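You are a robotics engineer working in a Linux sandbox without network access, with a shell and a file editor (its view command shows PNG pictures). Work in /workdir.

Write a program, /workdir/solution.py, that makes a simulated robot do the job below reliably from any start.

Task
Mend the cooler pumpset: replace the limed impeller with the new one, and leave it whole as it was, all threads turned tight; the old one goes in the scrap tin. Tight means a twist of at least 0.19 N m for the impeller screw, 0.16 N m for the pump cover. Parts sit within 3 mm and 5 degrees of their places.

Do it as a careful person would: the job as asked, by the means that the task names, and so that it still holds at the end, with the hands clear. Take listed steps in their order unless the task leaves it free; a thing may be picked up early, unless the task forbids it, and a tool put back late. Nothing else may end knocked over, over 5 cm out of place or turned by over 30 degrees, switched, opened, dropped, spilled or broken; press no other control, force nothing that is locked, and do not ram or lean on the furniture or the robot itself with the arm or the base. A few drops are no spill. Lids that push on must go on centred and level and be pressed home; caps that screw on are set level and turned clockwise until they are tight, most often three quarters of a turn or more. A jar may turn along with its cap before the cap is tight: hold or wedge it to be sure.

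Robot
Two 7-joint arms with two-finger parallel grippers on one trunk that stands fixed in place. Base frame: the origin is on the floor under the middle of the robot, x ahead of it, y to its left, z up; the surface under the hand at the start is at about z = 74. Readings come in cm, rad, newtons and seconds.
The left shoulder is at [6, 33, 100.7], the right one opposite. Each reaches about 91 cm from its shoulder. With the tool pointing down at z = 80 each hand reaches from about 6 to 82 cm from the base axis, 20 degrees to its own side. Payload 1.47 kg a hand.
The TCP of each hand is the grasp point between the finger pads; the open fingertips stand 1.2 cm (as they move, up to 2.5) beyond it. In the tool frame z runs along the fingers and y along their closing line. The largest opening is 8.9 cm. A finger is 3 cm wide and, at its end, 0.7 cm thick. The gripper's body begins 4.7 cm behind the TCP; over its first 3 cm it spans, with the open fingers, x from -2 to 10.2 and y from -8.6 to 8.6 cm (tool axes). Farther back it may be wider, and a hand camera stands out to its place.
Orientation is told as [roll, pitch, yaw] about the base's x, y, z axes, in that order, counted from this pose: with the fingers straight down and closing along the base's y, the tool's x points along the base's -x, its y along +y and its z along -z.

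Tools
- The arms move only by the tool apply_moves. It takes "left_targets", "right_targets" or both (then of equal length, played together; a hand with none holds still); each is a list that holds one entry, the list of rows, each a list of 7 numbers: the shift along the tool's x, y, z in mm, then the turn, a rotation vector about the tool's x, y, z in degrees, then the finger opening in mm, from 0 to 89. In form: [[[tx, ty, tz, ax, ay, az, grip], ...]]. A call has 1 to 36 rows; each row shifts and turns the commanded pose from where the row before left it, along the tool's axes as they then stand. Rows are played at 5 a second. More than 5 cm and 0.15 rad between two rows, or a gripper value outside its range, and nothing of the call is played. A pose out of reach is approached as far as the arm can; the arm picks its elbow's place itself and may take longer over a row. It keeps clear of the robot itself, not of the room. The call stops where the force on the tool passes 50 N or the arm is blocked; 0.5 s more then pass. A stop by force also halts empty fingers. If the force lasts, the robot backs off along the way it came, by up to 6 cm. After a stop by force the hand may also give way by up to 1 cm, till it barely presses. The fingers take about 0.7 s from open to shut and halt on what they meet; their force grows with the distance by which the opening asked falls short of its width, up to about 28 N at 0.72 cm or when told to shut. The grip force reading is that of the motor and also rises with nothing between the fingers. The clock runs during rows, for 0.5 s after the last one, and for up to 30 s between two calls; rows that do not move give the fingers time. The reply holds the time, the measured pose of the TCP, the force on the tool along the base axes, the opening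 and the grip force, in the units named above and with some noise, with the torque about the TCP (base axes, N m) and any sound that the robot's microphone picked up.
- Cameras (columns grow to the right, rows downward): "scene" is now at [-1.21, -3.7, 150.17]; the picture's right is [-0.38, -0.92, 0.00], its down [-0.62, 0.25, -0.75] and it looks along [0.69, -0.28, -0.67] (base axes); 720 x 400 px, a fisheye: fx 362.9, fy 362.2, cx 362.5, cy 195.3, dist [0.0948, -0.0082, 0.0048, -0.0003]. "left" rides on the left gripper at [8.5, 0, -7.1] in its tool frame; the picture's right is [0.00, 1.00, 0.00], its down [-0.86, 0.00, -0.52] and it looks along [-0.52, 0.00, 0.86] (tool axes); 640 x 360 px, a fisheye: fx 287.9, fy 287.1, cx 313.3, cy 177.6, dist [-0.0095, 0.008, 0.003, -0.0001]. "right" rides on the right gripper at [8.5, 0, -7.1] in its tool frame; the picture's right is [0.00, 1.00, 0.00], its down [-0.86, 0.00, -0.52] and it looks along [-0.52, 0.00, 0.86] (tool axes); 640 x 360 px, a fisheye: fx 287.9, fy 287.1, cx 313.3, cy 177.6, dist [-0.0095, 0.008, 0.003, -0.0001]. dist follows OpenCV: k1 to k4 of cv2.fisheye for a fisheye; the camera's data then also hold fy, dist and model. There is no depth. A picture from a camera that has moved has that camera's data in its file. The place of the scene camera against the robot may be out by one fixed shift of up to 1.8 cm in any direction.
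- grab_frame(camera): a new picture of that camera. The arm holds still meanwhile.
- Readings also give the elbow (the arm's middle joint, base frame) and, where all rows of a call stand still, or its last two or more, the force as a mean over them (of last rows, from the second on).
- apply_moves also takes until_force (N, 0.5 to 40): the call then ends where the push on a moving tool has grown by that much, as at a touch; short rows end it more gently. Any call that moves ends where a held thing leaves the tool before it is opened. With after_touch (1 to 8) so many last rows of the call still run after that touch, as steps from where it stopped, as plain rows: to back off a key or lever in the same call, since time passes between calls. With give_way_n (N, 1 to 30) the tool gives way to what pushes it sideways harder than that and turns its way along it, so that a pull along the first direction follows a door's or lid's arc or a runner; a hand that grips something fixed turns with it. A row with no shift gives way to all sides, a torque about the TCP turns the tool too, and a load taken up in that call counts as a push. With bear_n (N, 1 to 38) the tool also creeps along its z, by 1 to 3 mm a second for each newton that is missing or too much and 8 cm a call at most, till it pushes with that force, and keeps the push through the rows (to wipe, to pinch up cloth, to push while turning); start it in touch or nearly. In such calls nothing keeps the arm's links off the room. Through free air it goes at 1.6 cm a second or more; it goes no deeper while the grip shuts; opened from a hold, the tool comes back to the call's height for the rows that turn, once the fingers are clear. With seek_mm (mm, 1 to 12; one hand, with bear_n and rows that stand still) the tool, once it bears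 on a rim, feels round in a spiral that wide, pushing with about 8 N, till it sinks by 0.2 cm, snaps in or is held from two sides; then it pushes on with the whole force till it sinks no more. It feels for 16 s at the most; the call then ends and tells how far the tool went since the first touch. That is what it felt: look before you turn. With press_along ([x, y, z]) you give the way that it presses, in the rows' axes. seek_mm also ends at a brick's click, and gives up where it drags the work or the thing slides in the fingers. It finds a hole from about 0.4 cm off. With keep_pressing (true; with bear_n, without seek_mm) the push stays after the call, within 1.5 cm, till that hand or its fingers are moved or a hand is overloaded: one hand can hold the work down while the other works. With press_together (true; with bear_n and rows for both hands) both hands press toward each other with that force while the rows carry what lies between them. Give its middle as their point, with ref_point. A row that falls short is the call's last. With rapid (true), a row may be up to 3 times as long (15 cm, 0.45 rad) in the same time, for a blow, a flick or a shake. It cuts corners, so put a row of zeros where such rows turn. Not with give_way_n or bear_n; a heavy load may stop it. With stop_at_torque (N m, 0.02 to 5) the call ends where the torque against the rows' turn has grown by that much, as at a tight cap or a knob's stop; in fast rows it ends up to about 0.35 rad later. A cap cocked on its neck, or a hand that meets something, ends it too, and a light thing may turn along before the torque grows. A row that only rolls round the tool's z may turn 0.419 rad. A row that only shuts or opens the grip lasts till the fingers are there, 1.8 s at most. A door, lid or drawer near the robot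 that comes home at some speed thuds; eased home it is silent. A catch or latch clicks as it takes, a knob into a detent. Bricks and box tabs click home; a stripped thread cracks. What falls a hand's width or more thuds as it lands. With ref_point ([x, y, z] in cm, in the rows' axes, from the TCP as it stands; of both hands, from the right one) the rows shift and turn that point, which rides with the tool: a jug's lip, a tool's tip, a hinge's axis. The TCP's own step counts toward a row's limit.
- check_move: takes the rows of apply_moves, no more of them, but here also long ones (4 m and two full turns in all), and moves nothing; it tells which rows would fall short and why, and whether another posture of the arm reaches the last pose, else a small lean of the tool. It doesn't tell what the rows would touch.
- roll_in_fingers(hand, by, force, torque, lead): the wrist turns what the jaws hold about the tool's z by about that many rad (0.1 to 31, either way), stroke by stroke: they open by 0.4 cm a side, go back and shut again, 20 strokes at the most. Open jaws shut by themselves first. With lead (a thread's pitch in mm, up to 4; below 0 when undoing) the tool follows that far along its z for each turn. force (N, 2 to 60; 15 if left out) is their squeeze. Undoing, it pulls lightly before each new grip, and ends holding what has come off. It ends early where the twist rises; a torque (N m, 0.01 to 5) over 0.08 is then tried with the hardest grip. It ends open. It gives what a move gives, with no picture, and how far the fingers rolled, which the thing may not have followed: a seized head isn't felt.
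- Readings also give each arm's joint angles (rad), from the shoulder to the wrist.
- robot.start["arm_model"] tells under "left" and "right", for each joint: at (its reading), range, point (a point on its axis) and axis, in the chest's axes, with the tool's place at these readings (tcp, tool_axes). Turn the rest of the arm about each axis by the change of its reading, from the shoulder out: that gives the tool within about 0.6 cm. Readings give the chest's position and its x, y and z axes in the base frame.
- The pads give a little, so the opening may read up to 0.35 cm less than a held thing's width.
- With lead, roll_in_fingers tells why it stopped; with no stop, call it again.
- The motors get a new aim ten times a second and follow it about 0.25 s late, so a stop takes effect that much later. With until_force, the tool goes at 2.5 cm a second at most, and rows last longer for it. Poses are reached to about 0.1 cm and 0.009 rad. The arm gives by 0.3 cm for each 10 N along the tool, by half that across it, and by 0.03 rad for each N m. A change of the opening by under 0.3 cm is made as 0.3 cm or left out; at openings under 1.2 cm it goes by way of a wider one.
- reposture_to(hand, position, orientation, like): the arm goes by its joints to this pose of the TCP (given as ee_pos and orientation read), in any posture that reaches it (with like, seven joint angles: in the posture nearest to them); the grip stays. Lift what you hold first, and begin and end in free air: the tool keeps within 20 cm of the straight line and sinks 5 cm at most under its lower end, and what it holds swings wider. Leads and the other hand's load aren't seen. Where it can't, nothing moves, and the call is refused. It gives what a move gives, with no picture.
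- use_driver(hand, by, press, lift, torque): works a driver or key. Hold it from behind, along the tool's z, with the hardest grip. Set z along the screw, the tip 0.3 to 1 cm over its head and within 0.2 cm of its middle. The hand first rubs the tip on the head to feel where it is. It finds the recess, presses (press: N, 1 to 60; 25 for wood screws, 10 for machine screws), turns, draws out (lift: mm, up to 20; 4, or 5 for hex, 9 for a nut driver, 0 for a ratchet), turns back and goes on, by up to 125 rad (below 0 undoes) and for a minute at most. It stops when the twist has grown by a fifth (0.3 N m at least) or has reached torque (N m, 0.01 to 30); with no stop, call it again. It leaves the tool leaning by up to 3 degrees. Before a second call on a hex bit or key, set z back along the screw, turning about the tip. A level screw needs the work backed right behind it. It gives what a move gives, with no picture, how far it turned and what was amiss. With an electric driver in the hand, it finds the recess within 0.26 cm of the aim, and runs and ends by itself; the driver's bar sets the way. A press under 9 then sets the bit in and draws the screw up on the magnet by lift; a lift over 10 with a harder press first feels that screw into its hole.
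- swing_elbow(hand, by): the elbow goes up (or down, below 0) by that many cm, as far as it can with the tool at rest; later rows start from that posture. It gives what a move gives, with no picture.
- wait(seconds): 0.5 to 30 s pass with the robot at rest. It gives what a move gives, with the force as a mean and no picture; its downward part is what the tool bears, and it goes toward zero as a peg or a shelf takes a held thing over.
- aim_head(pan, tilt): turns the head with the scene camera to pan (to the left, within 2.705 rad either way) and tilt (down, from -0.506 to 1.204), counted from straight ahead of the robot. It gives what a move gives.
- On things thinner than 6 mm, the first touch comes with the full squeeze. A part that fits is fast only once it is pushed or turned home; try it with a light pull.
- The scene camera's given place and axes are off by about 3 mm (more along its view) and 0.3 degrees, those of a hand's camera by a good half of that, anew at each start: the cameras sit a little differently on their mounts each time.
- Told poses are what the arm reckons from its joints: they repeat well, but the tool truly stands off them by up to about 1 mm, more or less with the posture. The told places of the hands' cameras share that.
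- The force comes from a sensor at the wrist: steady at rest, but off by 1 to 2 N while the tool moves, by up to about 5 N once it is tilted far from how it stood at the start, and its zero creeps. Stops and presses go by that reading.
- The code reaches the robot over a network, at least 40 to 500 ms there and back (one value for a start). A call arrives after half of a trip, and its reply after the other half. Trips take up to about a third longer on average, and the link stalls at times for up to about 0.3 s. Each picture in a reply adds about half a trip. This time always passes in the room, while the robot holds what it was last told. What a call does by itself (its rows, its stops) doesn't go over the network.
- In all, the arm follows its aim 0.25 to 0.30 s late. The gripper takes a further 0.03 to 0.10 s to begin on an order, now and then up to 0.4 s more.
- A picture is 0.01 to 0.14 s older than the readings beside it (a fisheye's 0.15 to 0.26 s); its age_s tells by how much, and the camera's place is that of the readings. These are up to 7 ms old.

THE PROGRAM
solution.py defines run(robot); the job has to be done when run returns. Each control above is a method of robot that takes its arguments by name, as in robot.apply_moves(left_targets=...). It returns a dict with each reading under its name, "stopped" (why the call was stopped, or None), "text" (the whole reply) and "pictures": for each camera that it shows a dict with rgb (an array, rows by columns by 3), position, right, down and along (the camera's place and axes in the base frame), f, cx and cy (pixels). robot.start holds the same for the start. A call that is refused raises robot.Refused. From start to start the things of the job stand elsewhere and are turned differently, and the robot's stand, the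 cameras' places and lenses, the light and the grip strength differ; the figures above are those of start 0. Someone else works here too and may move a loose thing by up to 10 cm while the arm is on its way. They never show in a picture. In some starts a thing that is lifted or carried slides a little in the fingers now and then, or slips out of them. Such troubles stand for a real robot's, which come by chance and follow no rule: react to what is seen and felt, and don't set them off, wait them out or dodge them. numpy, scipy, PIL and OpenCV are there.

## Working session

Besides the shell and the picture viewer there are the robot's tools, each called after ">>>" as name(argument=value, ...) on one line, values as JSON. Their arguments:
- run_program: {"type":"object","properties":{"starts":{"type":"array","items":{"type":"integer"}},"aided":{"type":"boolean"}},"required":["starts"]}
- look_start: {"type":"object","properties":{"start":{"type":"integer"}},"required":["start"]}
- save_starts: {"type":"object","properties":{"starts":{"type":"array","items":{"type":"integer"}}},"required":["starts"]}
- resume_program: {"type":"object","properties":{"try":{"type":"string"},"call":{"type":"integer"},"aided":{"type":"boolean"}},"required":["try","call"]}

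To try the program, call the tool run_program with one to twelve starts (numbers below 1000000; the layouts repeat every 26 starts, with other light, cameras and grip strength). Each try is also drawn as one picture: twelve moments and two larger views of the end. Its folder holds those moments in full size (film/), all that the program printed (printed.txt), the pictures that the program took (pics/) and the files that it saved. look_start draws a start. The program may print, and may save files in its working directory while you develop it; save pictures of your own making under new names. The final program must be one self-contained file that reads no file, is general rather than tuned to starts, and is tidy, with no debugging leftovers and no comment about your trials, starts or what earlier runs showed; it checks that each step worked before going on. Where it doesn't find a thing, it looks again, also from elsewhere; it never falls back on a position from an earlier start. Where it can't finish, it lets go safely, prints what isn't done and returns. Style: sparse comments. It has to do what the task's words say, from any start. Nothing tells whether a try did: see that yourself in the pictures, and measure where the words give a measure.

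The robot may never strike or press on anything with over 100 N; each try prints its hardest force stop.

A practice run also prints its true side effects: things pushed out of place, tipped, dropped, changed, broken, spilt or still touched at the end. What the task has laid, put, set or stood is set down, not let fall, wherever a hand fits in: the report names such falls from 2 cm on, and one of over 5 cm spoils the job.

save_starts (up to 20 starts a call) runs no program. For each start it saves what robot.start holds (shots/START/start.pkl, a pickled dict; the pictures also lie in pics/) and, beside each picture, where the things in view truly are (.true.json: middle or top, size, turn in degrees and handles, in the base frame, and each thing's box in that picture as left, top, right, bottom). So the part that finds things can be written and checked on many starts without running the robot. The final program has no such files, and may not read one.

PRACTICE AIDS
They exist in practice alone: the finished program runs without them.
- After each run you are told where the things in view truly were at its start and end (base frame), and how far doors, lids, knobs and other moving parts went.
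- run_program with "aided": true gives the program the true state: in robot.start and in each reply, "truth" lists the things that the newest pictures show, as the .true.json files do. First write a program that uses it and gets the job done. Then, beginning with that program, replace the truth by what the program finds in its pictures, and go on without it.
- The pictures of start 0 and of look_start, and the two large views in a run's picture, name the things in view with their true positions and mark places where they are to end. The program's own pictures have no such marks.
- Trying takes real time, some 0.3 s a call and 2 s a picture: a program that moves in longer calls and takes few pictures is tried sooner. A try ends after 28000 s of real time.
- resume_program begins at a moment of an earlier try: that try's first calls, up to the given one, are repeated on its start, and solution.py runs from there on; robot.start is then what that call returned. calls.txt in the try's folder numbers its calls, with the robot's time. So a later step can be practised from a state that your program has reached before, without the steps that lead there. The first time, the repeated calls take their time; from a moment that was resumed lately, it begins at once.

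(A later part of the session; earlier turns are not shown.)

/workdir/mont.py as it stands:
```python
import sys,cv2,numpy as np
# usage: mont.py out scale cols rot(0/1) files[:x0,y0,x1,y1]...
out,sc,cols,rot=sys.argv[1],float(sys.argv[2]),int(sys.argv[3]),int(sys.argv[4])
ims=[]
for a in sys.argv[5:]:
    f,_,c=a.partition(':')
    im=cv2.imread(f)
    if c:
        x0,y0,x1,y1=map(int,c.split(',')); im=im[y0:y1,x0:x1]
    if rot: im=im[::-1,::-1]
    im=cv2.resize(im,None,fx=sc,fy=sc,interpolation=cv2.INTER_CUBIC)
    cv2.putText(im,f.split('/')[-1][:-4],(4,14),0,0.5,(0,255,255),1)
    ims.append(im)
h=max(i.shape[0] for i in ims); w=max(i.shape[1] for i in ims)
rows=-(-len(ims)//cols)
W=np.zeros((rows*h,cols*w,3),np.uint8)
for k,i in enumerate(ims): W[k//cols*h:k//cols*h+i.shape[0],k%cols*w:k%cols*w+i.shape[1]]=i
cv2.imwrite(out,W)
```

```bash
cd /workdir && sed -n 1,560p solution.py
```

```text
"""Replace the impeller of the cooler pumpset. Lengths are in cm, angles in degrees."""
from contextlib import suppress
from dataclasses import dataclass, field, replace
from itertools import product

import cv2
import numpy as np
from scipy.spatial.transform import Rotation

TABLE = 74.0
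UP = np.array([0.0, 0.0, 1.0])
BENCH = ((28.0, 84.0), (-58.0, 58.0))


class Trouble(Exception):
    pass


def unit(v):
    return v / (np.linalg.norm(v, axis=-1, keepdims=True) + 1e-9)


def apart(a, b):
    return float(np.hypot(a[0] - b[0], a[1] - b[1]))


def heading(angle):
    return np.array([np.cos(np.radians(angle)), np.sin(np.radians(angle)), 0.0])


def circle(count):
    return np.array([heading(angle) for angle in np.linspace(0, 360, count, endpoint=False)])


def spokes(axis, count):
    across = unit(np.cross(axis, [0.6, 0.7, 0.01]))
    return circle(count) @ np.array([across, np.cross(axis, across), axis])


def ramp(v, zero, one):
    return np.clip((v - zero) / (one - zero), 0, 1)


def beyond_corner(a, b):
    return np.where((a > 0) & (b > 0), np.hypot(a, b), np.maximum(a, b))


def smooth(image, pixels):
    return cv2.GaussianBlur(image, (0, 0), pixels)


class View:
    """A fisheye picture with its colours taken relative to the grey bench."""

    def __init__(self, picture, hidden=()):
        self.cam = picture
        self.eye = np.array(picture['position'], float)
        self.axes = np.array([picture['right'], picture['down'], picture['along']], float)
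        rgb = smooth(np.asarray(picture['rgb'], np.float32), 0.8)
        rows, cols = rgb.shape[:2]
        v, u = np.mgrid[:rows, :cols]
        self.seen = np.float32(np.hypot(u - picture['cx'], v - picture['cy']) < 1.07 * picture['f'])
        self.seen = self.without(hidden)
        bench = grid(BENCH, 2.0, TABLE)
        tones = self.sample(rgb, bench)[self.sample(self.seen, bench) > 0.9]
        if len(tones) < 20:
            tones = rgb[self.seen > 0]
        level = tones.sum(1)
        self.rgb = rgb / np.median(tones[level >= 0.5 * np.percentile(level, 75)], 0)
        self.tone, self.masks, self.compared = np.log(self.rgb.mean(2) + 0.05), {}, False

    def project(self, points):
        x, y, z = np.moveaxis((points - self.eye) @ self.axes.T, -1, 0)
        r = np.hypot(x, y) + 1e-9
        t = np.arctan2(r, z)
        d = t * np.polyval([*self.cam['dist'][::-1], 1.0], np.minimum(t * t, 2.5)) / r
        return np.stack([self.cam['cx'] + self.cam['f'] * d * x, self.cam['cy'] + self.cam['fy'] * d * y], -1)

    def sample(self, image, points):
        uv = np.float32(self.project(points)).reshape(-1, 2)
        padded = np.resize(uv, (len(uv) // 512 + 1, 512, 2))
        values = cv2.remap(image, padded, None, cv2.INTER_LINEAR).reshape(-1, *image.shape[2:])
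        return values[:len(uv)].reshape(*points.shape[:-1], *image.shape[2:])

    def without(self, hulls):
        seen = self.seen.copy()
        for points in hulls:
            cv2.fillConvexPoly(seen, cv2.convexHull(np.int32(self.project(points))), 0)
        return seen

    def subtract(self, earlier, hulls):
        """Keeps only what has changed since an earlier view from the same place, outside the hulls."""
        ground = grid(around(self.eye, 40), 4.0, TABLE)
        ground = ground[self.sample(self.seen, ground) > 0.9]
        warp = cv2.findHomography(earlier.project(ground), self.project(ground))[0]
        old, new = np.log(cv2.warpPerspective(earlier.rgb, warp, self.seen.shape[::-1]) + 0.05), np.log(self.rgb + 0.05)
        low, high, kept = cv2.erode(old, None), cv2.dilate(old, None), self.without(hulls)
        change = (new - np.clip(new, low, high)) * ramp(smooth(kept, 7), 0.7, 1.0)[..., None]
        self.tone = np.mean(change / (1 + 15 * smooth(high - low, 2.5)), 2)
        changed = ramp(smooth(abs(change).max(2), 1.5), 0.02, 0.06)
        self.masks = {'grey': self.seen, 'beige': self.mask('beige') * changed}
        self.compared = True
        return self

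    def blur(self, points):
        return np.linalg.norm(self.eye - points.mean(0)) / self.cam['f']

    def mask(self, colour):
        if colour not in self.masks:
            r, g, b = np.moveaxis(self.rgb + 0.02, -1, 0)
            rg, gb, rb = (r - g) / (r + g), (g - b) / (g + b), (r - b) / (r + b)
            level = (r + g + b) / 3
            terms = {
                'blue': [(rb, -0.12, -0.28), (gb, -0.04, -0.12)],
                'orange': [(rg, 0.17, 0.25), (gb, 0.17, 0.3)],
                'red': [(rg, 0.18, 0.3), (gb, 0.24, 0.14)],
                'yellow': [(gb, 0.2, 0.3), (rg, 0.13, 0.09), (rg, -0.08, -0.02), (g, 0.4, 0.6)],
                'black': [(level, 0.58, 0.42), (abs(rb), 0.25, 0.15), (abs(rg), 0.2, 0.1)],
                'beige': [(rb, 0.035, 0.075), (rb, 0.32, 0.24), (rg, 0.14, 0.09)],
                'grey': [(abs(rb), 0.09, 0.05), (abs(rg), 0.07, 0.04), (level, 0.3, 0.45), (level, 2.0, 1.7)],
            }[colour]
            self.masks[colour] = np.float32(np.min([ramp(*term) for term in terms], 0))
        return self.masks[colour]

    def match(self, colour, rings, feet, slack, axes=UP):
        """How well a turned body with these (radius, height) rings fills its outline in this colour."""
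        radii, heights = np.array(rings, float).T
        feet, axes = feet[:, None], np.broadcast_to(axes, feet.shape)[:, None]
        middle = feet + heights.mean() * axes
        sight = unit(middle - self.eye)
        across = unit(np.cross(sight, axes + 1e-4))
        angle = (np.arange(20)[:, None] + 0.5) * np.pi / 10
        normal = np.cos(angle) * across + np.sin(angle) * np.cross(across, sight)
        along = np.sum(normal * axes, -1, keepdims=True)
        radial = normal - along * axes
        ring = np.argmax(heights * along + radii * np.linalg.norm(radial, axis=-1, keepdims=True), -1)[..., None]
        edge = feet + heights[ring] * axes + radii[ring] * unit(radial)
        points = np.stack([edge - slack * normal, 0.55 * edge + 0.45 * middle, edge + slack * normal])
        seen = self.sample(self.seen, points).min(0)
        inner, core, outer = self.sample(self.mask(colour), points)
        return np.sum(seen * (0.6 * inner + 0.4 * core - outer), 1) / np.maximum(seen.sum(1), 13)


def grid(area, step, z):
    x, y = np.meshgrid(*(np.arange(low, high + step / 2, step) for low, high in area))
    return np.stack([x.ravel(), y.ravel(), np.full(x.size, z)], -1)


def around(point, radius):
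    return [(c - radius, c + radius) for c in point[:2]]


def within(points, centre, radius):
    return np.linalg.norm((points - centre)[:, :2], axis=1) < radius


def cube(area, step, low, high):
    return np.vstack([grid(area, step, z) for z in np.arange(low, high, step)])


@dataclass(eq=False)
class Part:
    """A turned body. Its heights count from its foot, that of its seat on the pump from the bench."""
    name: str
    outline: list  # convex, as rings of radius and height
    look: tuple  # a colour and the rings that it fills
    middle: float = 0.0  # where it is gripped when it lies on its side
    width: float = 0.0  # between the fingers, when it is gripped from above
    grip: float = 0.0  # height of the TCP then
    seat: float = 0.0
    entry: float = 0.0  # how far it slides onto the pump
    rest: float = 0.0  # how much of that is thread
    thread: float = 0.0
    least: float = 0.45  # the score from which it counts as found
    state: str = 'laid'  # or 'fitted', 'held', 'riding', 'lost'
    at: np.ndarray = None
    turned: float = 0.0  # by the hands, about the vertical

    def __post_init__(self):
        self.radius, self.height = map(float, np.max(self.outline, 0))
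        widening, rise = np.diff(self.outline, axis=0).T
        self.rests = np.append([0, 180], np.degrees(np.arctan2(rise, widening)))

    def sink(self, upright):
        """How far the part reaches below its foot, by the upward component of its axis."""
        radii, heights = np.array(self.outline).T
        upright = np.clip(upright, -1, 1)[..., None]
        return np.max(radii * np.sqrt(1 - upright ** 2) - heights * upright, -1)

    def hull(self, foot, axis=UP):
        return np.vstack([foot + height * axis + radius * spokes(axis, 12) for radius, height in self.outline])

    def lose(self, near, why):
        self.state, self.at = 'lost', near
        return Trouble(why)

    def fit(self, views, area, z):
        """The best place for the upright part in the area, and its score."""
        step = 0.25 * self.radius
        for slack in (1.1 * step, 0.6 * step, 0.4 * step):
            feet = grid(area, step, z)
            slack = max(slack, *(view.blur(feet) for view in views))
            scores = np.sort([view.match(*self.look, feet, slack) for view in views], 0)[-2:].mean(0)
            best = feet[np.argmax(scores)]
            area, step = around(best, step), step / 4
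        return best, float(scores.max())

    def likeness(self, view, feet, slack, axes):
        return view.match(*self.look, feet, slack, axes)

    def locate(self, views, points, count):
        """Foot, axis and score of the part in any attitude about one of the points, as the best views show it."""
        colour, rings = self.look
        hits = np.sort([view.sample(view.mask(colour) * view.seen, points) for view in views], 0)[-min(count, 2)]
        if hits.max(initial=0) < 0.25:
            return None, None, 0.0
        random = np.random.default_rng(0)
        tilts, bearings = np.radians(random.choice(self.rests, 8000)), random.uniform(0, 2 * np.pi, 8000)
        axes = np.column_stack([np.sin(tilts) * np.cos(bearings), np.sin(tilts) * np.sin(bearings), np.cos(tilts)])
        middles = random.choice(points[hits >= hits.max() / 2], 8000) + (self.middle - np.mean(rings, 0)[1]) * axes
        blur = max(view.blur(middles) for view in views)
        for spread in (0.4, 0.3, 0.2, 0.14, 0.1, 0.07, 0.05, 0.03, 0.02, 0.0):
            tilts = np.degrees(np.arccos(axes[:, 2]))
            rests = self.rests[abs(tilts[:, None] - self.rests).argmin(1)]
            aloft = middles[:, 2] - self.middle * axes[:, 2] - self.sink(axes[:, 2]) - TABLE
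            resting = (aloft < 0.9) & (abs(tilts - rests) < 8)
            tilts = np.radians(np.where(resting, rests, tilts))[:, None]
            axes = np.sin(tilts) * unit(axes * [1, 1, 0]) + np.cos(tilts) * UP
            middles[:, 2] += np.maximum(-0.4 - aloft, 0)
            slack = max((0.06 + 0.5 * spread) * self.radius, blur)
            each = [self.likeness(view, middles - self.middle * axes, slack, axes) for view in views]
            scores = np.sort(each, 0)[-count:].mean(0) * np.where(resting, 1.0, 0.85)
            best = np.repeat(np.argsort(-scores)[:int(20 + 200 * spread)], 30)
            scatter = random.normal(size=(2, len(best), 3)) * spread * (np.arange(len(best)) % 30 > 0)[:, None]
            middles, axes = middles[best] + 0.5 * self.radius * scatter[0], unit(axes[best] + 0.6 * scatter[1])
        foot, axis = middles[0] - self.middle * axes[0], axes[0]
        if aloft[best[0]] < 0.9:
            foot[2] = TABLE + self.sink(axis[2])
        return foot, axis, float(scores.max())


class Driver(Part):
    """Its ends are told apart by the yellow and black bands of its handle and by its black tip."""
    HANDLE = [(1.35, 4.25), (1.68, 6.8), (1.7, 8.4), (1.2, 9.2)]
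    # Radius, height, the angle between the surface's normal and the axis, and a weight: yellow above zero.
    BANDS = np.array([(0.0, 0.6, 90, -1), (0.9, 4.25, 180, 1), (1.35, 4.6, 90, 1), (1.35, 5.4, 100, -1),
                      (1.65, 6.7, 90, -0.5), (1.68, 7.9, 90, -1), (1.55, 8.7, 65, 1), (0.9, 9.3, 0, 1)])

    def likeness(self, view, feet, slack, axes):
        yellow, black = view.mask('yellow'), view.mask('black')
        view.masks.setdefault('handle', np.minimum(yellow + black, 1))
        radii, heights, angles, weights = self.BANDS.T[..., None, None, None]
        to_eye = unit(view.eye - feet - self.middle * axes)
        across = unit(np.cross(to_eye, axes + 1e-4))
        ring = np.array([x * np.cross(axes, across) + y * across for x, y, _ in circle(10)])
        points = feet + heights * axes + radii * ring
        normals = np.sin(np.radians(angles)) * ring + np.cos(np.radians(angles)) * axes
        shown = weights[..., 0] * ramp(np.sum(normals * to_eye, -1), 0.15, 0.7) * view.sample(view.seen, points)
        bands = np.sum(shown * view.sample(yellow - black, points), (0, 1)) / np.maximum(abs(shown).sum((0, 1)), 10)
        return (bands + view.match('handle', self.HANDLE, feet, slack, axes)) / 2


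class Tin(Part):
    """It is found as a round body, and then placed by the box round its oblong rim."""
    SIDES = (9.9, 12.9)

    def fit(self, views, area, z):
        at, score = super().fit(views, area, z)
        rim = grid(around(at, 11.0), 0.2, z + self.height)
        red = np.mean([view.sample(view.mask('red'), rim) for view in views], 0) > 0.5
        if red.any():
            middle, sides, _ = cv2.minAreaRect(np.float32(rim[red, :2]))
            if abs(np.sort(sides) - self.SIDES).max() < 1.5:
                at = np.append(middle, z)
        return at, score

    def contains(self, place):
        return apart(place, self.at) < 5.5


class Screw(Part):
    """Bright steel has no colour of its own: it shows as a speck on the bare bench, and its attitude by its edges."""
    LYING = 0.6  # about how high its middle is above what it lies on

    def locate(self, views, points, count):
        if not len(points):
            return None, None, 0.0
        scores, ring = [], points + 2.4 * circle(12)[:, None]
        for view in views:
            pixel = view.blur(points)
            detail = smooth(view.tone, 0.12 / pixel) - smooth(view.tone, 0.6 / pixel)
            detail = np.sqrt(smooth(detail ** 2, 0.45 / pixel))
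            busy = np.sort(view.sample(detail, ring), 0)[8]
            bare = np.minimum(view.sample(view.mask('grey'), ring).mean(0),
                              view.sample(smooth(view.mask('grey'), 0.7 / pixel), points) + 0.1)
            speck = view.sample(detail * view.seen, points) / (3 * busy + 0.02)
            scores.append(speck * ramp(bare, 0.35, 0.65))
        scores = np.sqrt(np.sort(scores, 0)[-2:].prod(0))
        return points[np.argmax(scores)] - self.middle * UP, UP, float(scores.max())

    def edges(self, view, flange, axis):
        """Points and tangents of the flange, head and shank, as far as the flange does not hide them."""
        sight = unit(flange - view.eye)
        across, ring = unit(np.cross(sight, axis)), spokes(axis, 24)
        shank = [height * axis + side * across for height in np.linspace(-1.05, -0.1, 8) for side in (-0.18, 0.18)]
        points = np.vstack([0.8 * ring, 0.38 * ring[::2] + 0.34 * axis, shank])
        tangents = np.vstack([np.cross(axis, ring), np.cross(axis, ring[::2]), np.tile(axis, (16, 1))])
        behind = points @ axis / (sight @ axis)
        shown = (behind < 0.01) | (np.linalg.norm(points - behind[:, None] * sight, axis=1) > 0.8)
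        return flange + points[shown], tangents[shown]

    def attitude(self, views):
        """Foot, axis and score of the resting attitude whose edges best follow the grain of the pictures."""
        shifts, grains, options = grid(around(np.zeros(2), 1.8), 0.1, 0.0), [], []
        for view in views:
            tone = view.tone - smooth(view.tone, 1.5)
            slope = cv2.Sobel(tone, -1, 1, 0) + 1j * cv2.Sobel(tone, -1, 0, 1)
            grain = slope ** 2 / (abs(slope) + 1e-9) / (abs(slope) + 0.24) * cv2.erode(view.seen, None, iterations=4)
            grains.append(np.float32(np.dstack([grain.real, grain.imag])))
        for (tilt, weight), toward in product([(0, 0.09), (61, 0.125), (133, 0.1), (180, 0.1)], circle(36)):
            axis = np.array([toward, UP]).T @ heading(90 - tilt)[:2]
            flange, score = self.at + (self.sink(axis[2]) + self.middle * axis[2] - self.LYING) * UP, 0
            for view, grain in zip(views, grains):
                points, tangents = self.edges(view, flange, axis)
                pixels = view.project(points)
                runs = (view.project(points + 0.01 * tangents) - pixels) @ [1, 1j] * 100 * view.blur(points)
                normals = -runs ** 2 / (abs(runs) + 1e-9)
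                moved = np.float32(pixels + (view.project(flange + shifts) - view.project(flange))[:, None])
                fits = (cv2.remap(grain, moved, None, cv2.INTER_LINEAR) @ [1, -1j] @ normals).real.reshape(37, 37)
                score += weight * (cv2.dilate(fits, None) + 0.2 * fits - 0.1 * abs(runs).sum())
            # Once it leans on its head it rocks onto it at a touch.
            axis = unit(axis - 3 * UP * (tilt > 90))
            options.append((flange + shifts[score.argmax()] - self.middle * axis, axis, float(score.max())))
        return max(options, key=lambda option: option[2])


def make_parts():
    cage = [(3.45, 0.0), (3.45, 6.0), (1.4, 7.6)]
    cap = [(2.8, 0.0), (2.8, 2.0), (1.5, 3.8)]
    vanes = [(1.85, 0.0), (1.85, 0.3), (0.92, 2.8)]
    bolt = [(0.2, 0.0), (0.8, 1.12), (0.8, 1.2), (0.44, 1.6)]
    return (
        Part('strainer', cage, ('blue', cage), middle=3.5, width=2.8, grip=8.65, seat=13.5, entry=4.0,
             least=0.38, state='fitted'),
        Part('cover', cap, ('black', cap), middle=1.4, width=5.56, grip=2.7, seat=14.7, entry=2.0,
             rest=0.6, thread=0.3, state='fitted'),
        Part('limed impeller', vanes, ('beige', vanes), middle=1.0, width=1.87, grip=4.15, seat=14.9, entry=3.1,
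             state='fitted'),
        Part('new impeller', vanes, ('orange', vanes), middle=1.0, width=1.82, grip=4.15, seat=14.9, entry=3.1,
             least=0.3),
        Screw('screw', bolt, (), middle=1.16, width=0.88, grip=3.68, seat=16.6, entry=1.4,
              rest=0.5, thread=0.08, least=0.6, state='fitted'),
        Driver('screwdriver', [(0.72, 0.0), (1.87, 9.35)], ('yellow', [(1.7, 8.65), (1.2, 9.45)]), middle=7.0,
               width=3.25, grip=7.19, entry=4.5),
        Tin('scrap tin', [(7.0, 0.0), (8.0, 3.2)], ('red', [(5.8, 0.0), (6.2, 3.2)]), least=0.25),
    )


def tip_reach(opening):
    return float(np.interp(opening, [0, 1.5, 3.0, 6.0, 8.9], [2.44, 2.51, 2.5, 2.12, 1.22]))


def finger_hulls(opening):
    """Point sets in the tool frame whose hulls cover the fingers and their links."""
    tip, half = tip_reach(opening), opening / 2
    finger = [(half - 0.2, tip + 0.2), (half + 1.0, tip + 0.2), (half - 0.2, tip - 6.5), (half + 2.2, tip - 6.5)]
    link = [(half, tip - 5.0), (half + 3.2, tip - 5.0), (half + 4.2, tip - 8.0), (0.5, -7.0)]
    return [np.array([(x, side * y, z) for x in (-1.7, 1.7) for y, z in outline])
            for side in (-1, 1) for outline in (finger, link)]


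@dataclass
class Pose:
    """TCP place, turn about the vertical (not wrapped) and a level rotation vector that tilts the tool."""
    p: np.ndarray
    yaw: float
    tilt: np.ndarray = field(default_factory=lambda: np.zeros(3))

    @property
    def axes(self):
        turn = Rotation.from_rotvec(self.tilt, degrees=True) * Rotation.from_euler('z', self.yaw, degrees=True)
        return turn.as_matrix() * [-1, 1, -1]

    def beyond(self, length):
        return self.p + length * self.axes[:, 2]

    def placing(self, offset, point):
        """The same attitude, with the point at that offset in the tool frame."""
        return replace(self, p=point - self.axes @ offset)

    def raised(self, height):
        return replace(self, p=self.p + height * UP)

    def toward(self, other, share):
        return Pose(*(a + share * (b - a) for a, b in zip(vars(self).values(), vars(other).values())))

    def share(self, goal, now):
        """How much of the way to the goal lies behind the third pose."""
        way, gone = (np.append(pose.p - self.p, 0.05 * (pose.yaw - self.yaw)) for pose in (goal, now))
        return gone @ way / (way @ way + 1e-9)

    def to_base(self, points):
        return points @ self.axes.T + self.p


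def pitched(yaw, pitch):
    """An attitude with the fingers closing level and the hand leaning toward its camera's side."""
    return Pose(np.zeros(3), yaw, -pitch * heading(yaw + 90))


class Load:
    """How a part lies in the hand. The slant of its axis counts from the hand's, toward the camera."""

    def __init__(self, part, pose, foot, axis=UP):
        self.part, self.yaw = part, pose.yaw
        self.foot = (foot - pose.p) @ pose.axes * [1, 0, 1]
        x, y, z = axis @ pose.axes
        self.slant, self.skew = np.degrees(np.arctan2(x + 1e-6, -z)), abs(y)

    def balls(self):
        slant = np.radians(self.slant)
        points = self.part.hull(self.foot, np.array([np.sin(slant), 0, -np.cos(slant)]))
        return np.column_stack([points, np.zeros(len(points))])


def hand_balls(opening):
    """Balls in the tool frame that cover the hand, as rows of x, y, z, radius; the first eight are the fingers."""
    half = opening / 2
    finger = [(-0.8, half + 0.3, 1.8, 0.7), (0.8, half + 0.3, 1.8, 0.7), (0, half + 0.7, -1.0, 1.6),
              (0, half + 1.9, -4.5, 2.2), (0, 2.5, -10.0, 4.0)]
    return np.array([(x, side * y, z, r) for x, y, z, r in finger for side in (-1, 1)]
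                    + [(0, 0, -10.5, 4.4), (0, 0, -16, 4.8), (0, 0, -24, 6.5),
                       (8.5, 0, -7.0, 2.6), (5, 0, -10, 2.2)])


class Link:
    """The robot, with its latest readings."""

    def __init__(self, robot):
        self.robot, self.last = robot, robot.start

    def call(self, name, **arguments):
        try:
            reply = getattr(self.robot, name)(**arguments)
        except self.robot.Refused as refusal:
            raise Trouble(f'{name} was refused: {refusal}')
        if 'left_ee_pos' in reply:
            self.last = reply
        return reply

    def picture(self, camera):
        return self.call('grab_frame', camera=camera)['pictures'][camera]


class Arm:
    REACH, SAFE_REACH = 64.4, 63.0  # the second leaves the arm room to give way at a touch

    def __init__(self, link, name):
        self.link, self.name = link, name
        self.side = 1 if name == 'left' else -1
        self.shoulder = np.array([6.0, 33.0 * self.side, 100.7])
        self.opening = min(self.width, 8.9)
        self.load, self.parked, self.mishaps = None, False, []
        self.resync()

    def read(self, key):
        return np.array(self.link.last[f'{self.name}_{key}'], float)

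    @property
    def width(self):
        return float(self.read('grip_width'))

    @property
    def z(self):
        return float(self.read('ee_pos')[2])

    @property
    def hang(self):
        return float(np.linalg.norm(self.load.foot)) if self.load else 2.5

    @property
    def pose(self):
        p = self.read('ee_pos')
        turn = Rotation.from_euler('xyz', self.read('orientation'))
        axis = turn.apply(UP)
        tilt = unit(np.cross(UP, axis)) * np.degrees(np.arctan2(np.hypot(*axis[:2]), axis[2]))
        yaw = (Rotation.from_rotvec(-tilt, degrees=True) * turn).as_rotvec(degrees=True)[2]
        rough = self.bearing(p) + self.side * np.degrees(self.read('joint angles')[6] + np.pi)
        return Pose(p, yaw + 360 * round((rough - yaw) / 360), tilt)

    def resync(self):
        self.aim, self.readings = self.pose, 1

    def bearing(self, p):
        return float(np.degrees(np.arctan2(p[1] - self.shoulder[1], p[0] - self.shoulder[0])))

    def yaws(self, p):
        """The lowest and highest yaw that the last joint allows at this place."""
        return sorted(self.bearing(p) + self.side * spin for spin in (30, 330))

    def stretch(self, pose):
        """Distance from the shoulder to the wrist."""
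        flange, axis = pose.beyond(-24.7), pose.axes[:, 2]
        back = self.shoulder - flange
        return float(np.linalg.norm(back - 7.6 * unit(back - axis * (back @ axis))))

    def misgiving(self, pose):
        """How near the pose comes to those in which the arm was held up."""
        mark = np.array([8.0, 0, -24.0])
        return sum(max(10 - np.linalg.norm(pose.to_base(mark) - other.to_base(mark)), 0) for other in self.mishaps)

    def strain(self, pose):
        """How far the wrist would be from where it has room: off the trunk and both shoulders, and within reach."""
        flange, stretch = pose.beyond(-24.7), self.stretch(pose)
        return self.misgiving(pose) + max(stretch - self.REACH, 39 - stretch, 22 - flange[0],
                                          28 - apart(flange, self.shoulder * [1, -1, 1]), 0)

    def held_up(self, why):
        self.mishaps.append(self.pose)
        return Trouble(why)

    def within_reach(self, pose, reach=REACH):
        """The pose, leaned about the lowest point of hand and load as far as the reach demands."""
        outward = heading(self.bearing(pose.p) - 90)
        for lean in np.arange(0, 50, 0.5):
            leaned = replace(pose, tilt=pose.tilt + lean * outward).placing(self.hang * UP, pose.beyond(self.hang))
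            if self.stretch(leaned) <= reach:
                return leaned
        raise Trouble(f'a place is out of reach of the {self.name} arm')

    def rows_between(self, a, b, step, roll):
        rolls = np.array_equal(a.tilt, b.tilt) and np.linalg.norm(b.p - a.p) < 0.3
        turn = abs(b.yaw - a.yaw) / roll if rolls else (abs(b.yaw - a.yaw) + np.linalg.norm(b.tilt - a.tilt)) / 8.0
        count = int(np.ceil(max(np.linalg.norm(b.p - a.p) / step, turn, 1)))
        poses = [a.toward(b, i / count) for i in range(count + 1)]
        rows = []
        for first, second in zip(poses, poses[1:]):
            turn = Rotation.from_matrix(first.axes.T @ second.axes).as_rotvec(degrees=True)
            shift = 10 * (second.p - first.p) @ first.axes
            rows.append([float(v) for v in (*shift, *turn * [not rolls, not rolls, 1], 10 * self.opening)])
        return rows

    def go(self, *moves, step=4.0, roll=23.5, empty=False, **options):
        """Plays poses, finger openings and pauses (None); returns whether a stop that was asked for ended them."""
        start, rows = self.aim, []
        for move in moves:
            if isinstance(move, float):
                self.opening = move
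                if move > 0:
                    self.load = None
            goal = move if isinstance(move, Pose) else self.aim
            rows += self.rows_between(self.aim, goal, step, roll)
            self.aim = goal
        for first in range(0, len(rows), 36):
            reply = self.link.call('apply_moves', **{f'{self.name}_targets': [rows[first:first + 36]]}, **options)
            if reply['stopped'] or 'out of reach' in reply['text']:
                self.aim = start.toward(self.aim, start.share(self.aim, self.pose))
                break
        self.follow('bear_n' in options)
        self.check_load()
```

>>> run_program(starts=[450,451,452,453,454,455,456,457,458,459,460,461])

```text
start 450: the program ran to its end; ended at 741 s after 277 calls; force stops 0; side effects: none; picture: runs/041_start450/film.png
truly, at the start (base frame, cm): new impeller middle [76.9, -12.1, 75.4], turned 62.0 degrees; pump cover middle [65.0, -5.0, 90.6], turned -90.0 degrees; pump strainer middle [65.0, -5.0, 91.3], turned -90.0 degrees; kpump scrap top [73.0, 18.1, 74.4], turned -83.0 degrees
truly, at the end (base frame, cm): pump strainer middle [65.0, -5.0, 91.3], turned -91.0 degrees; limed impeller middle [73.0, 18.3, 75.8], turned -134.0 degrees; kpump scrap top [73.0, 18.1, 74.4], turned -83.0 degrees; stubby screwdriver middle [69.4, -32.0, 79.5], turned -3.0 degrees
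The pumpset is mended, and the limed impeller is in the scrap tin.

start 451: the program ran to its end; ended at 705 s after 267 calls; force stops 0; side effects: none; picture: runs/041_start451/film.png
truly, at the start (base frame, cm): new impeller middle [53.0, -20.1, 75.4], turned -168.0 degrees; pump cover middle [65.0, 0.0, 90.6], turned -90.0 degrees; pump strainer middle [65.0, 0.0, 91.3], turned -90.0 degrees; kpump scrap top [74.1, 22.4, 74.4], turned -123.0 degrees
truly, at the end (base frame, cm): pump strainer middle [65.0, 0.0, 91.3], turned -90.0 degrees; limed impeller middle [74.1, 22.6, 75.8], turned -137.0 degrees; kpump scrap top [74.1, 22.4, 74.4], turned -123.0 degrees; stubby screwdriver middle [68.7, -27.0, 79.5], turned -178.0 degrees
The pumpset is mended, and the limed impeller is in the scrap tin.

start 452: the program ran to its end; ended at 804 s after 265 calls; force stops 0; side effects: none; picture: runs/041_start452/film.png
truly, at the start (base frame, cm): new impeller middle [53.4, -7.5, 75.4], turned -167.0 degrees; pump cover middle [65.0, 5.0, 90.6], turned -90.0 degrees; pump strainer middle [65.0, 5.0, 91.3], turned -90.0 degrees; kpump scrap top [59.4, 36.2, 74.4], turned -113.0 degrees
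truly, at the end (base frame, cm): pump cover middle [65.0, 5.0, 90.6], turned 93.0 degrees; pump strainer middle [65.0, 5.0, 91.3], turned -91.0 degrees; limed impeller middle [59.7, 36.4, 75.8], turned 165.0 degrees; kpump scrap top [59.4, 36.2, 74.4], turned -113.0 degrees; scrap tin middle [59.4, 36.2, 75.6], turned -113.0 degrees; stubby screwdriver middle [68.7, -22.0, 79.5], turned 179.0 degrees
The pumpset is mended, and the limed impeller is in the scrap tin.

start 453: the program ran to its end; ended at 753 s after 273 calls; force stops 0; side effects: none; picture: runs/041_start453/film.png
truly, at the start (base frame, cm): new impeller middle [49.2, -18.9, 75.4], turned 52.0 degrees; pump cover middle [65.0, -10.0, 90.6], turned -90.0 degrees; pump strainer middle [65.0, -10.0, 91.3], turned -90.0 degrees; kpump scrap top [63.5, 23.9, 74.4], turned -51.0 degrees
truly, at the end (base frame, cm): pump strainer middle [65.0, -10.0, 91.3], turned -89.0 degrees; limed impeller middle [63.8, 23.9, 75.8], turned -101.0 degrees; kpump scrap top [63.5, 23.9, 74.4], turned -51.0 degrees; stubby screwdriver middle [68.7, -37.0, 79.5], turned 177.0 degrees; scrap tin middle [63.5, 23.9, 75.6], turned -51.0 degrees
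The pumpset is mended, and the limed impeller is in the scrap tin.

start 454: the program ran to its end; ended at 735 s after 299 calls; force stops 0; side effects: none; picture: runs/041_start454/film.png
truly, at the start (base frame, cm): new impeller middle [70.2, -17.4, 75.4], turned -94.0 degrees; pump cover middle [65.0, -5.0, 90.6], turned -90.0 degrees; pump strainer middle [65.0, -5.0, 91.3], turned -90.0 degrees; kpump scrap top [64.8, 19.2, 74.4], turned -70.0 degrees
truly, at the end (base frame, cm): pump cover middle [65.0, -5.0, 90.6], turned 96.0 degrees; pump strainer middle [65.0, -5.0, 91.3], turned -95.0 degrees; limed impeller middle [64.9, 19.2, 75.8], turned -135.0 degrees; kpump scrap top [64.8, 19.2, 74.4], turned -70.0 degrees; stubby screwdriver middle [69.4, -32.1, 79.5], turned -1.0 degrees
Trouble: the screwdriver slipped out of the fingers.
The pumpset is mended, and the limed impeller is in the scrap tin.

start 455: the program ran to its end; ended at 730 s after 269 calls; force stops 0; side effects: none; picture: runs/041_start455/film.png
truly, at the start (base frame, cm): new impeller middle [77.3, -19.0, 75.4], turned -41.0 degrees; pump cover middle [65.0, -10.0, 90.6], turned -90.0 degrees; pump strainer middle [65.0, -10.0, 91.3], turned -90.0 degrees; kpump scrap top [71.9, 15.9, 74.4], turned -69.0 degrees
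truly, at the end (base frame, cm): pump strainer middle [65.0, -10.0, 91.3], turned -91.0 degrees; limed impeller middle [71.8, 15.9, 75.8], turned -129.0 degrees; kpump scrap top [71.9, 15.9, 74.4], turned -69.0 degrees; stubby screwdriver middle [69.4, -36.9, 79.5], turned -2.0 degrees
The pumpset is mended, and the limed impeller is in the scrap tin.

start 456: the program ran to its end; ended at 1007 s after 381 calls; force stops 0; side effects: none; picture: runs/041_start456/film.png
truly, at the start (base frame, cm): new impeller middle [56.0, -22.0, 75.4], turned 47.0 degrees; pump cover middle [65.0, -5.0, 90.6], turned -90.0 degrees; pump strainer middle [65.0, -5.0, 91.3], turned -90.0 degrees; kpump scrap top [57.9, 17.2, 74.4], turned -126.0 degrees
truly, at the end (base frame, cm): pump cover middle [65.0, -5.0, 90.6], turned -174.0 degrees; pump strainer middle [65.0, -5.0, 91.3], turned -125.0 degrees; limed impeller middle [57.9, 17.3, 75.8], turned -113.0 degrees; kpump scrap top [57.9, 17.2, 74.4], turned -126.0 degrees; stubby screwdriver middle [68.7, -32.0, 79.5], turned -179.0 degrees
Trouble: the strainer slipped out of the fingers.
Trouble: the screw slipped out of the fingers.
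Trouble: the fingers missed the limed impeller.
The pumpset is mended, and the limed impeller is in the scrap tin.

start 457: the program ran to its end; ended at 714 s after 266 calls; force stops 0; side effects: none; picture: runs/041_start457/film.png
truly, at the start (base frame, cm): new impeller middle [56.2, -28.8, 75.4], turned 135.0 degrees; pump cover middle [65.0, -10.0, 90.6], turned -90.0 degrees; pump strainer middle [65.0, -10.0, 91.3], turned -90.0 degrees; kpump scrap top [60.3, 8.7, 74.4], turned -100.0 degrees
truly, at the end (base frame, cm): pump cover middle [65.0, -10.0, 90.6], turned -146.0 degrees; pump strainer middle [65.0, -10.0, 91.3], turned -90.0 degrees; limed impeller middle [60.5, 8.7, 75.8], turned -111.0 degrees; kpump scrap top [60.3, 8.7, 74.4], turned -100.0 degrees; stubby screwdriver middle [69.4, -37.0, 79.5], turned -3.0 degrees
The pumpset is mended, and the limed impeller is in the scrap tin.

start 458: the program ran to its end; ended at 712 s after 266 calls; force stops 0; side effects: none; picture: runs/041_start458/film.png
truly, at the start (base frame, cm): new impeller middle [46.9, -6.5, 75.4], turned 101.0 degrees; pump cover middle [65.0, 5.0, 90.6], turned -90.0 degrees; pump strainer middle [65.0, 5.0, 91.3], turned -90.0 degrees; kpump scrap top [63.0, 30.2, 74.4], turned -121.0 degrees; stubby screwdriver middle [69.0, -21.6, 79.5], turned 90.0 degrees
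truly, at the end (base frame, cm): pump cover middle [65.0, 5.0, 90.6], turned 109.0 degrees; pump strainer middle [65.0, 5.0, 91.3], turned -90.0 degrees; limed impeller middle [63.0, 30.3, 75.8], turned -163.0 degrees; kpump scrap top [63.0, 30.2, 74.4], turned -121.0 degrees; scrap tin middle [63.0, 30.2, 75.6], turned -121.0 degrees; stubby screwdriver middle [68.7, -22.0, 79.5], turned 179.0 degrees
The pumpset is mended, and the limed impeller is in the scrap tin.

start 459: the program ran to its end; ended at 755 s after 276 calls; force stops 0; side effects: none; picture: runs/041_start459/film.png
truly, at the start (base frame, cm): new impeller middle [57.2, -18.2, 75.4], turned -148.0 degrees; pump cover middle [70.0, -15.0, 90.6], turned -90.0 degrees; pump strainer middle [70.0, -15.0, 91.3], turned -90.0 degrees; kpump scrap top [73.9, 15.6, 74.4], turned -99.0 degrees
truly, at the end (base frame, cm): pump strainer middle [70.0, -15.0, 91.3], turned -89.0 degrees; limed impeller middle [74.0, 15.9, 75.8], turned -127.0 degrees; kpump scrap top [73.9, 15.6, 74.4], turned -99.0 degrees; stubby screwdriver middle [73.7, -42.0, 79.5], turned 180.0 degrees
The pumpset is mended, and the limed impeller is in the scrap tin.

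start 460: the program ran to its end; ended at 707 s after 266 calls; force stops 0; side effects: none; picture: runs/041_start460/film.png
truly, at the start (base frame, cm): new impeller middle [51.5, -24.4, 75.4], turned 28.0 degrees; pump cover middle [65.0, 0.0, 90.6], turned -90.0 degrees; pump strainer middle [65.0, 0.0, 91.3], turned -90.0 degrees; kpump scrap top [66.3, 19.1, 74.4], turned -95.0 degrees
truly, at the end (base frame, cm): pump strainer middle [65.0, 0.0, 91.3], turned -92.0 degrees; limed impeller middle [66.4, 19.3, 75.8], turned -137.0 degrees; kpump scrap top [66.3, 19.1, 74.4], turned -95.0 degrees; stubby screwdriver middle [69.3, -27.0, 79.5], turned -1.0 degrees
The pumpset is mended, and the limed impeller is in the scrap tin.

start 461: the program ran to its end; ended at 831 s after 274 calls; force stops 0; side effects: none; picture: runs/041_start461/film.png
truly, at the start (base frame, cm): new impeller middle [54.2, -11.1, 75.4], turned -137.0 degrees; pump cover middle [65.0, -10.0, 90.6], turned -90.0 degrees; pump strainer middle [65.0, -10.0, 91.3], turned -90.0 degrees; kpump scrap top [77.7, 14.9, 74.4], turned -91.0 degrees
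truly, at the end (base frame, cm): pump strainer middle [65.0, -10.0, 91.3], turned -90.0 degrees; limed impeller middle [77.6, 15.0, 75.8], turned -128.0 degrees; kpump scrap top [77.7, 14.9, 74.4], turned -91.0 degrees; stubby screwdriver middle [68.7, -37.0, 79.5], turned 179.0 degrees
The pumpset is mended, and the limed impeller is in the scrap tin.
```

```bash
cd /workdir && cmp solution.py final_041.py && echo same; ls runs/041_start456 runs/041_start456/film; python3 mont.py v/ends.png 0.5 4 0 $(for s in $(seq 450 461); do echo runs/041_start$s/film.png:0,620,640,980; done); ls -la v/ends.png
```

```text
same
runs/041_start456:
calls.txt
film
film.png
pics
printed.txt
solution.py

runs/041_start456/film:
00_0s.png
01_34s.png
02_64s.png
03_108s.png
04_160s.png
05_252s.png
06_316s.png
07_443s.png
08_611s.png
09_810s.png
10_901s.png
11_1007s.png
-rw-r--r-- 1 agent agent 955865 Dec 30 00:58 v/ends.png
```

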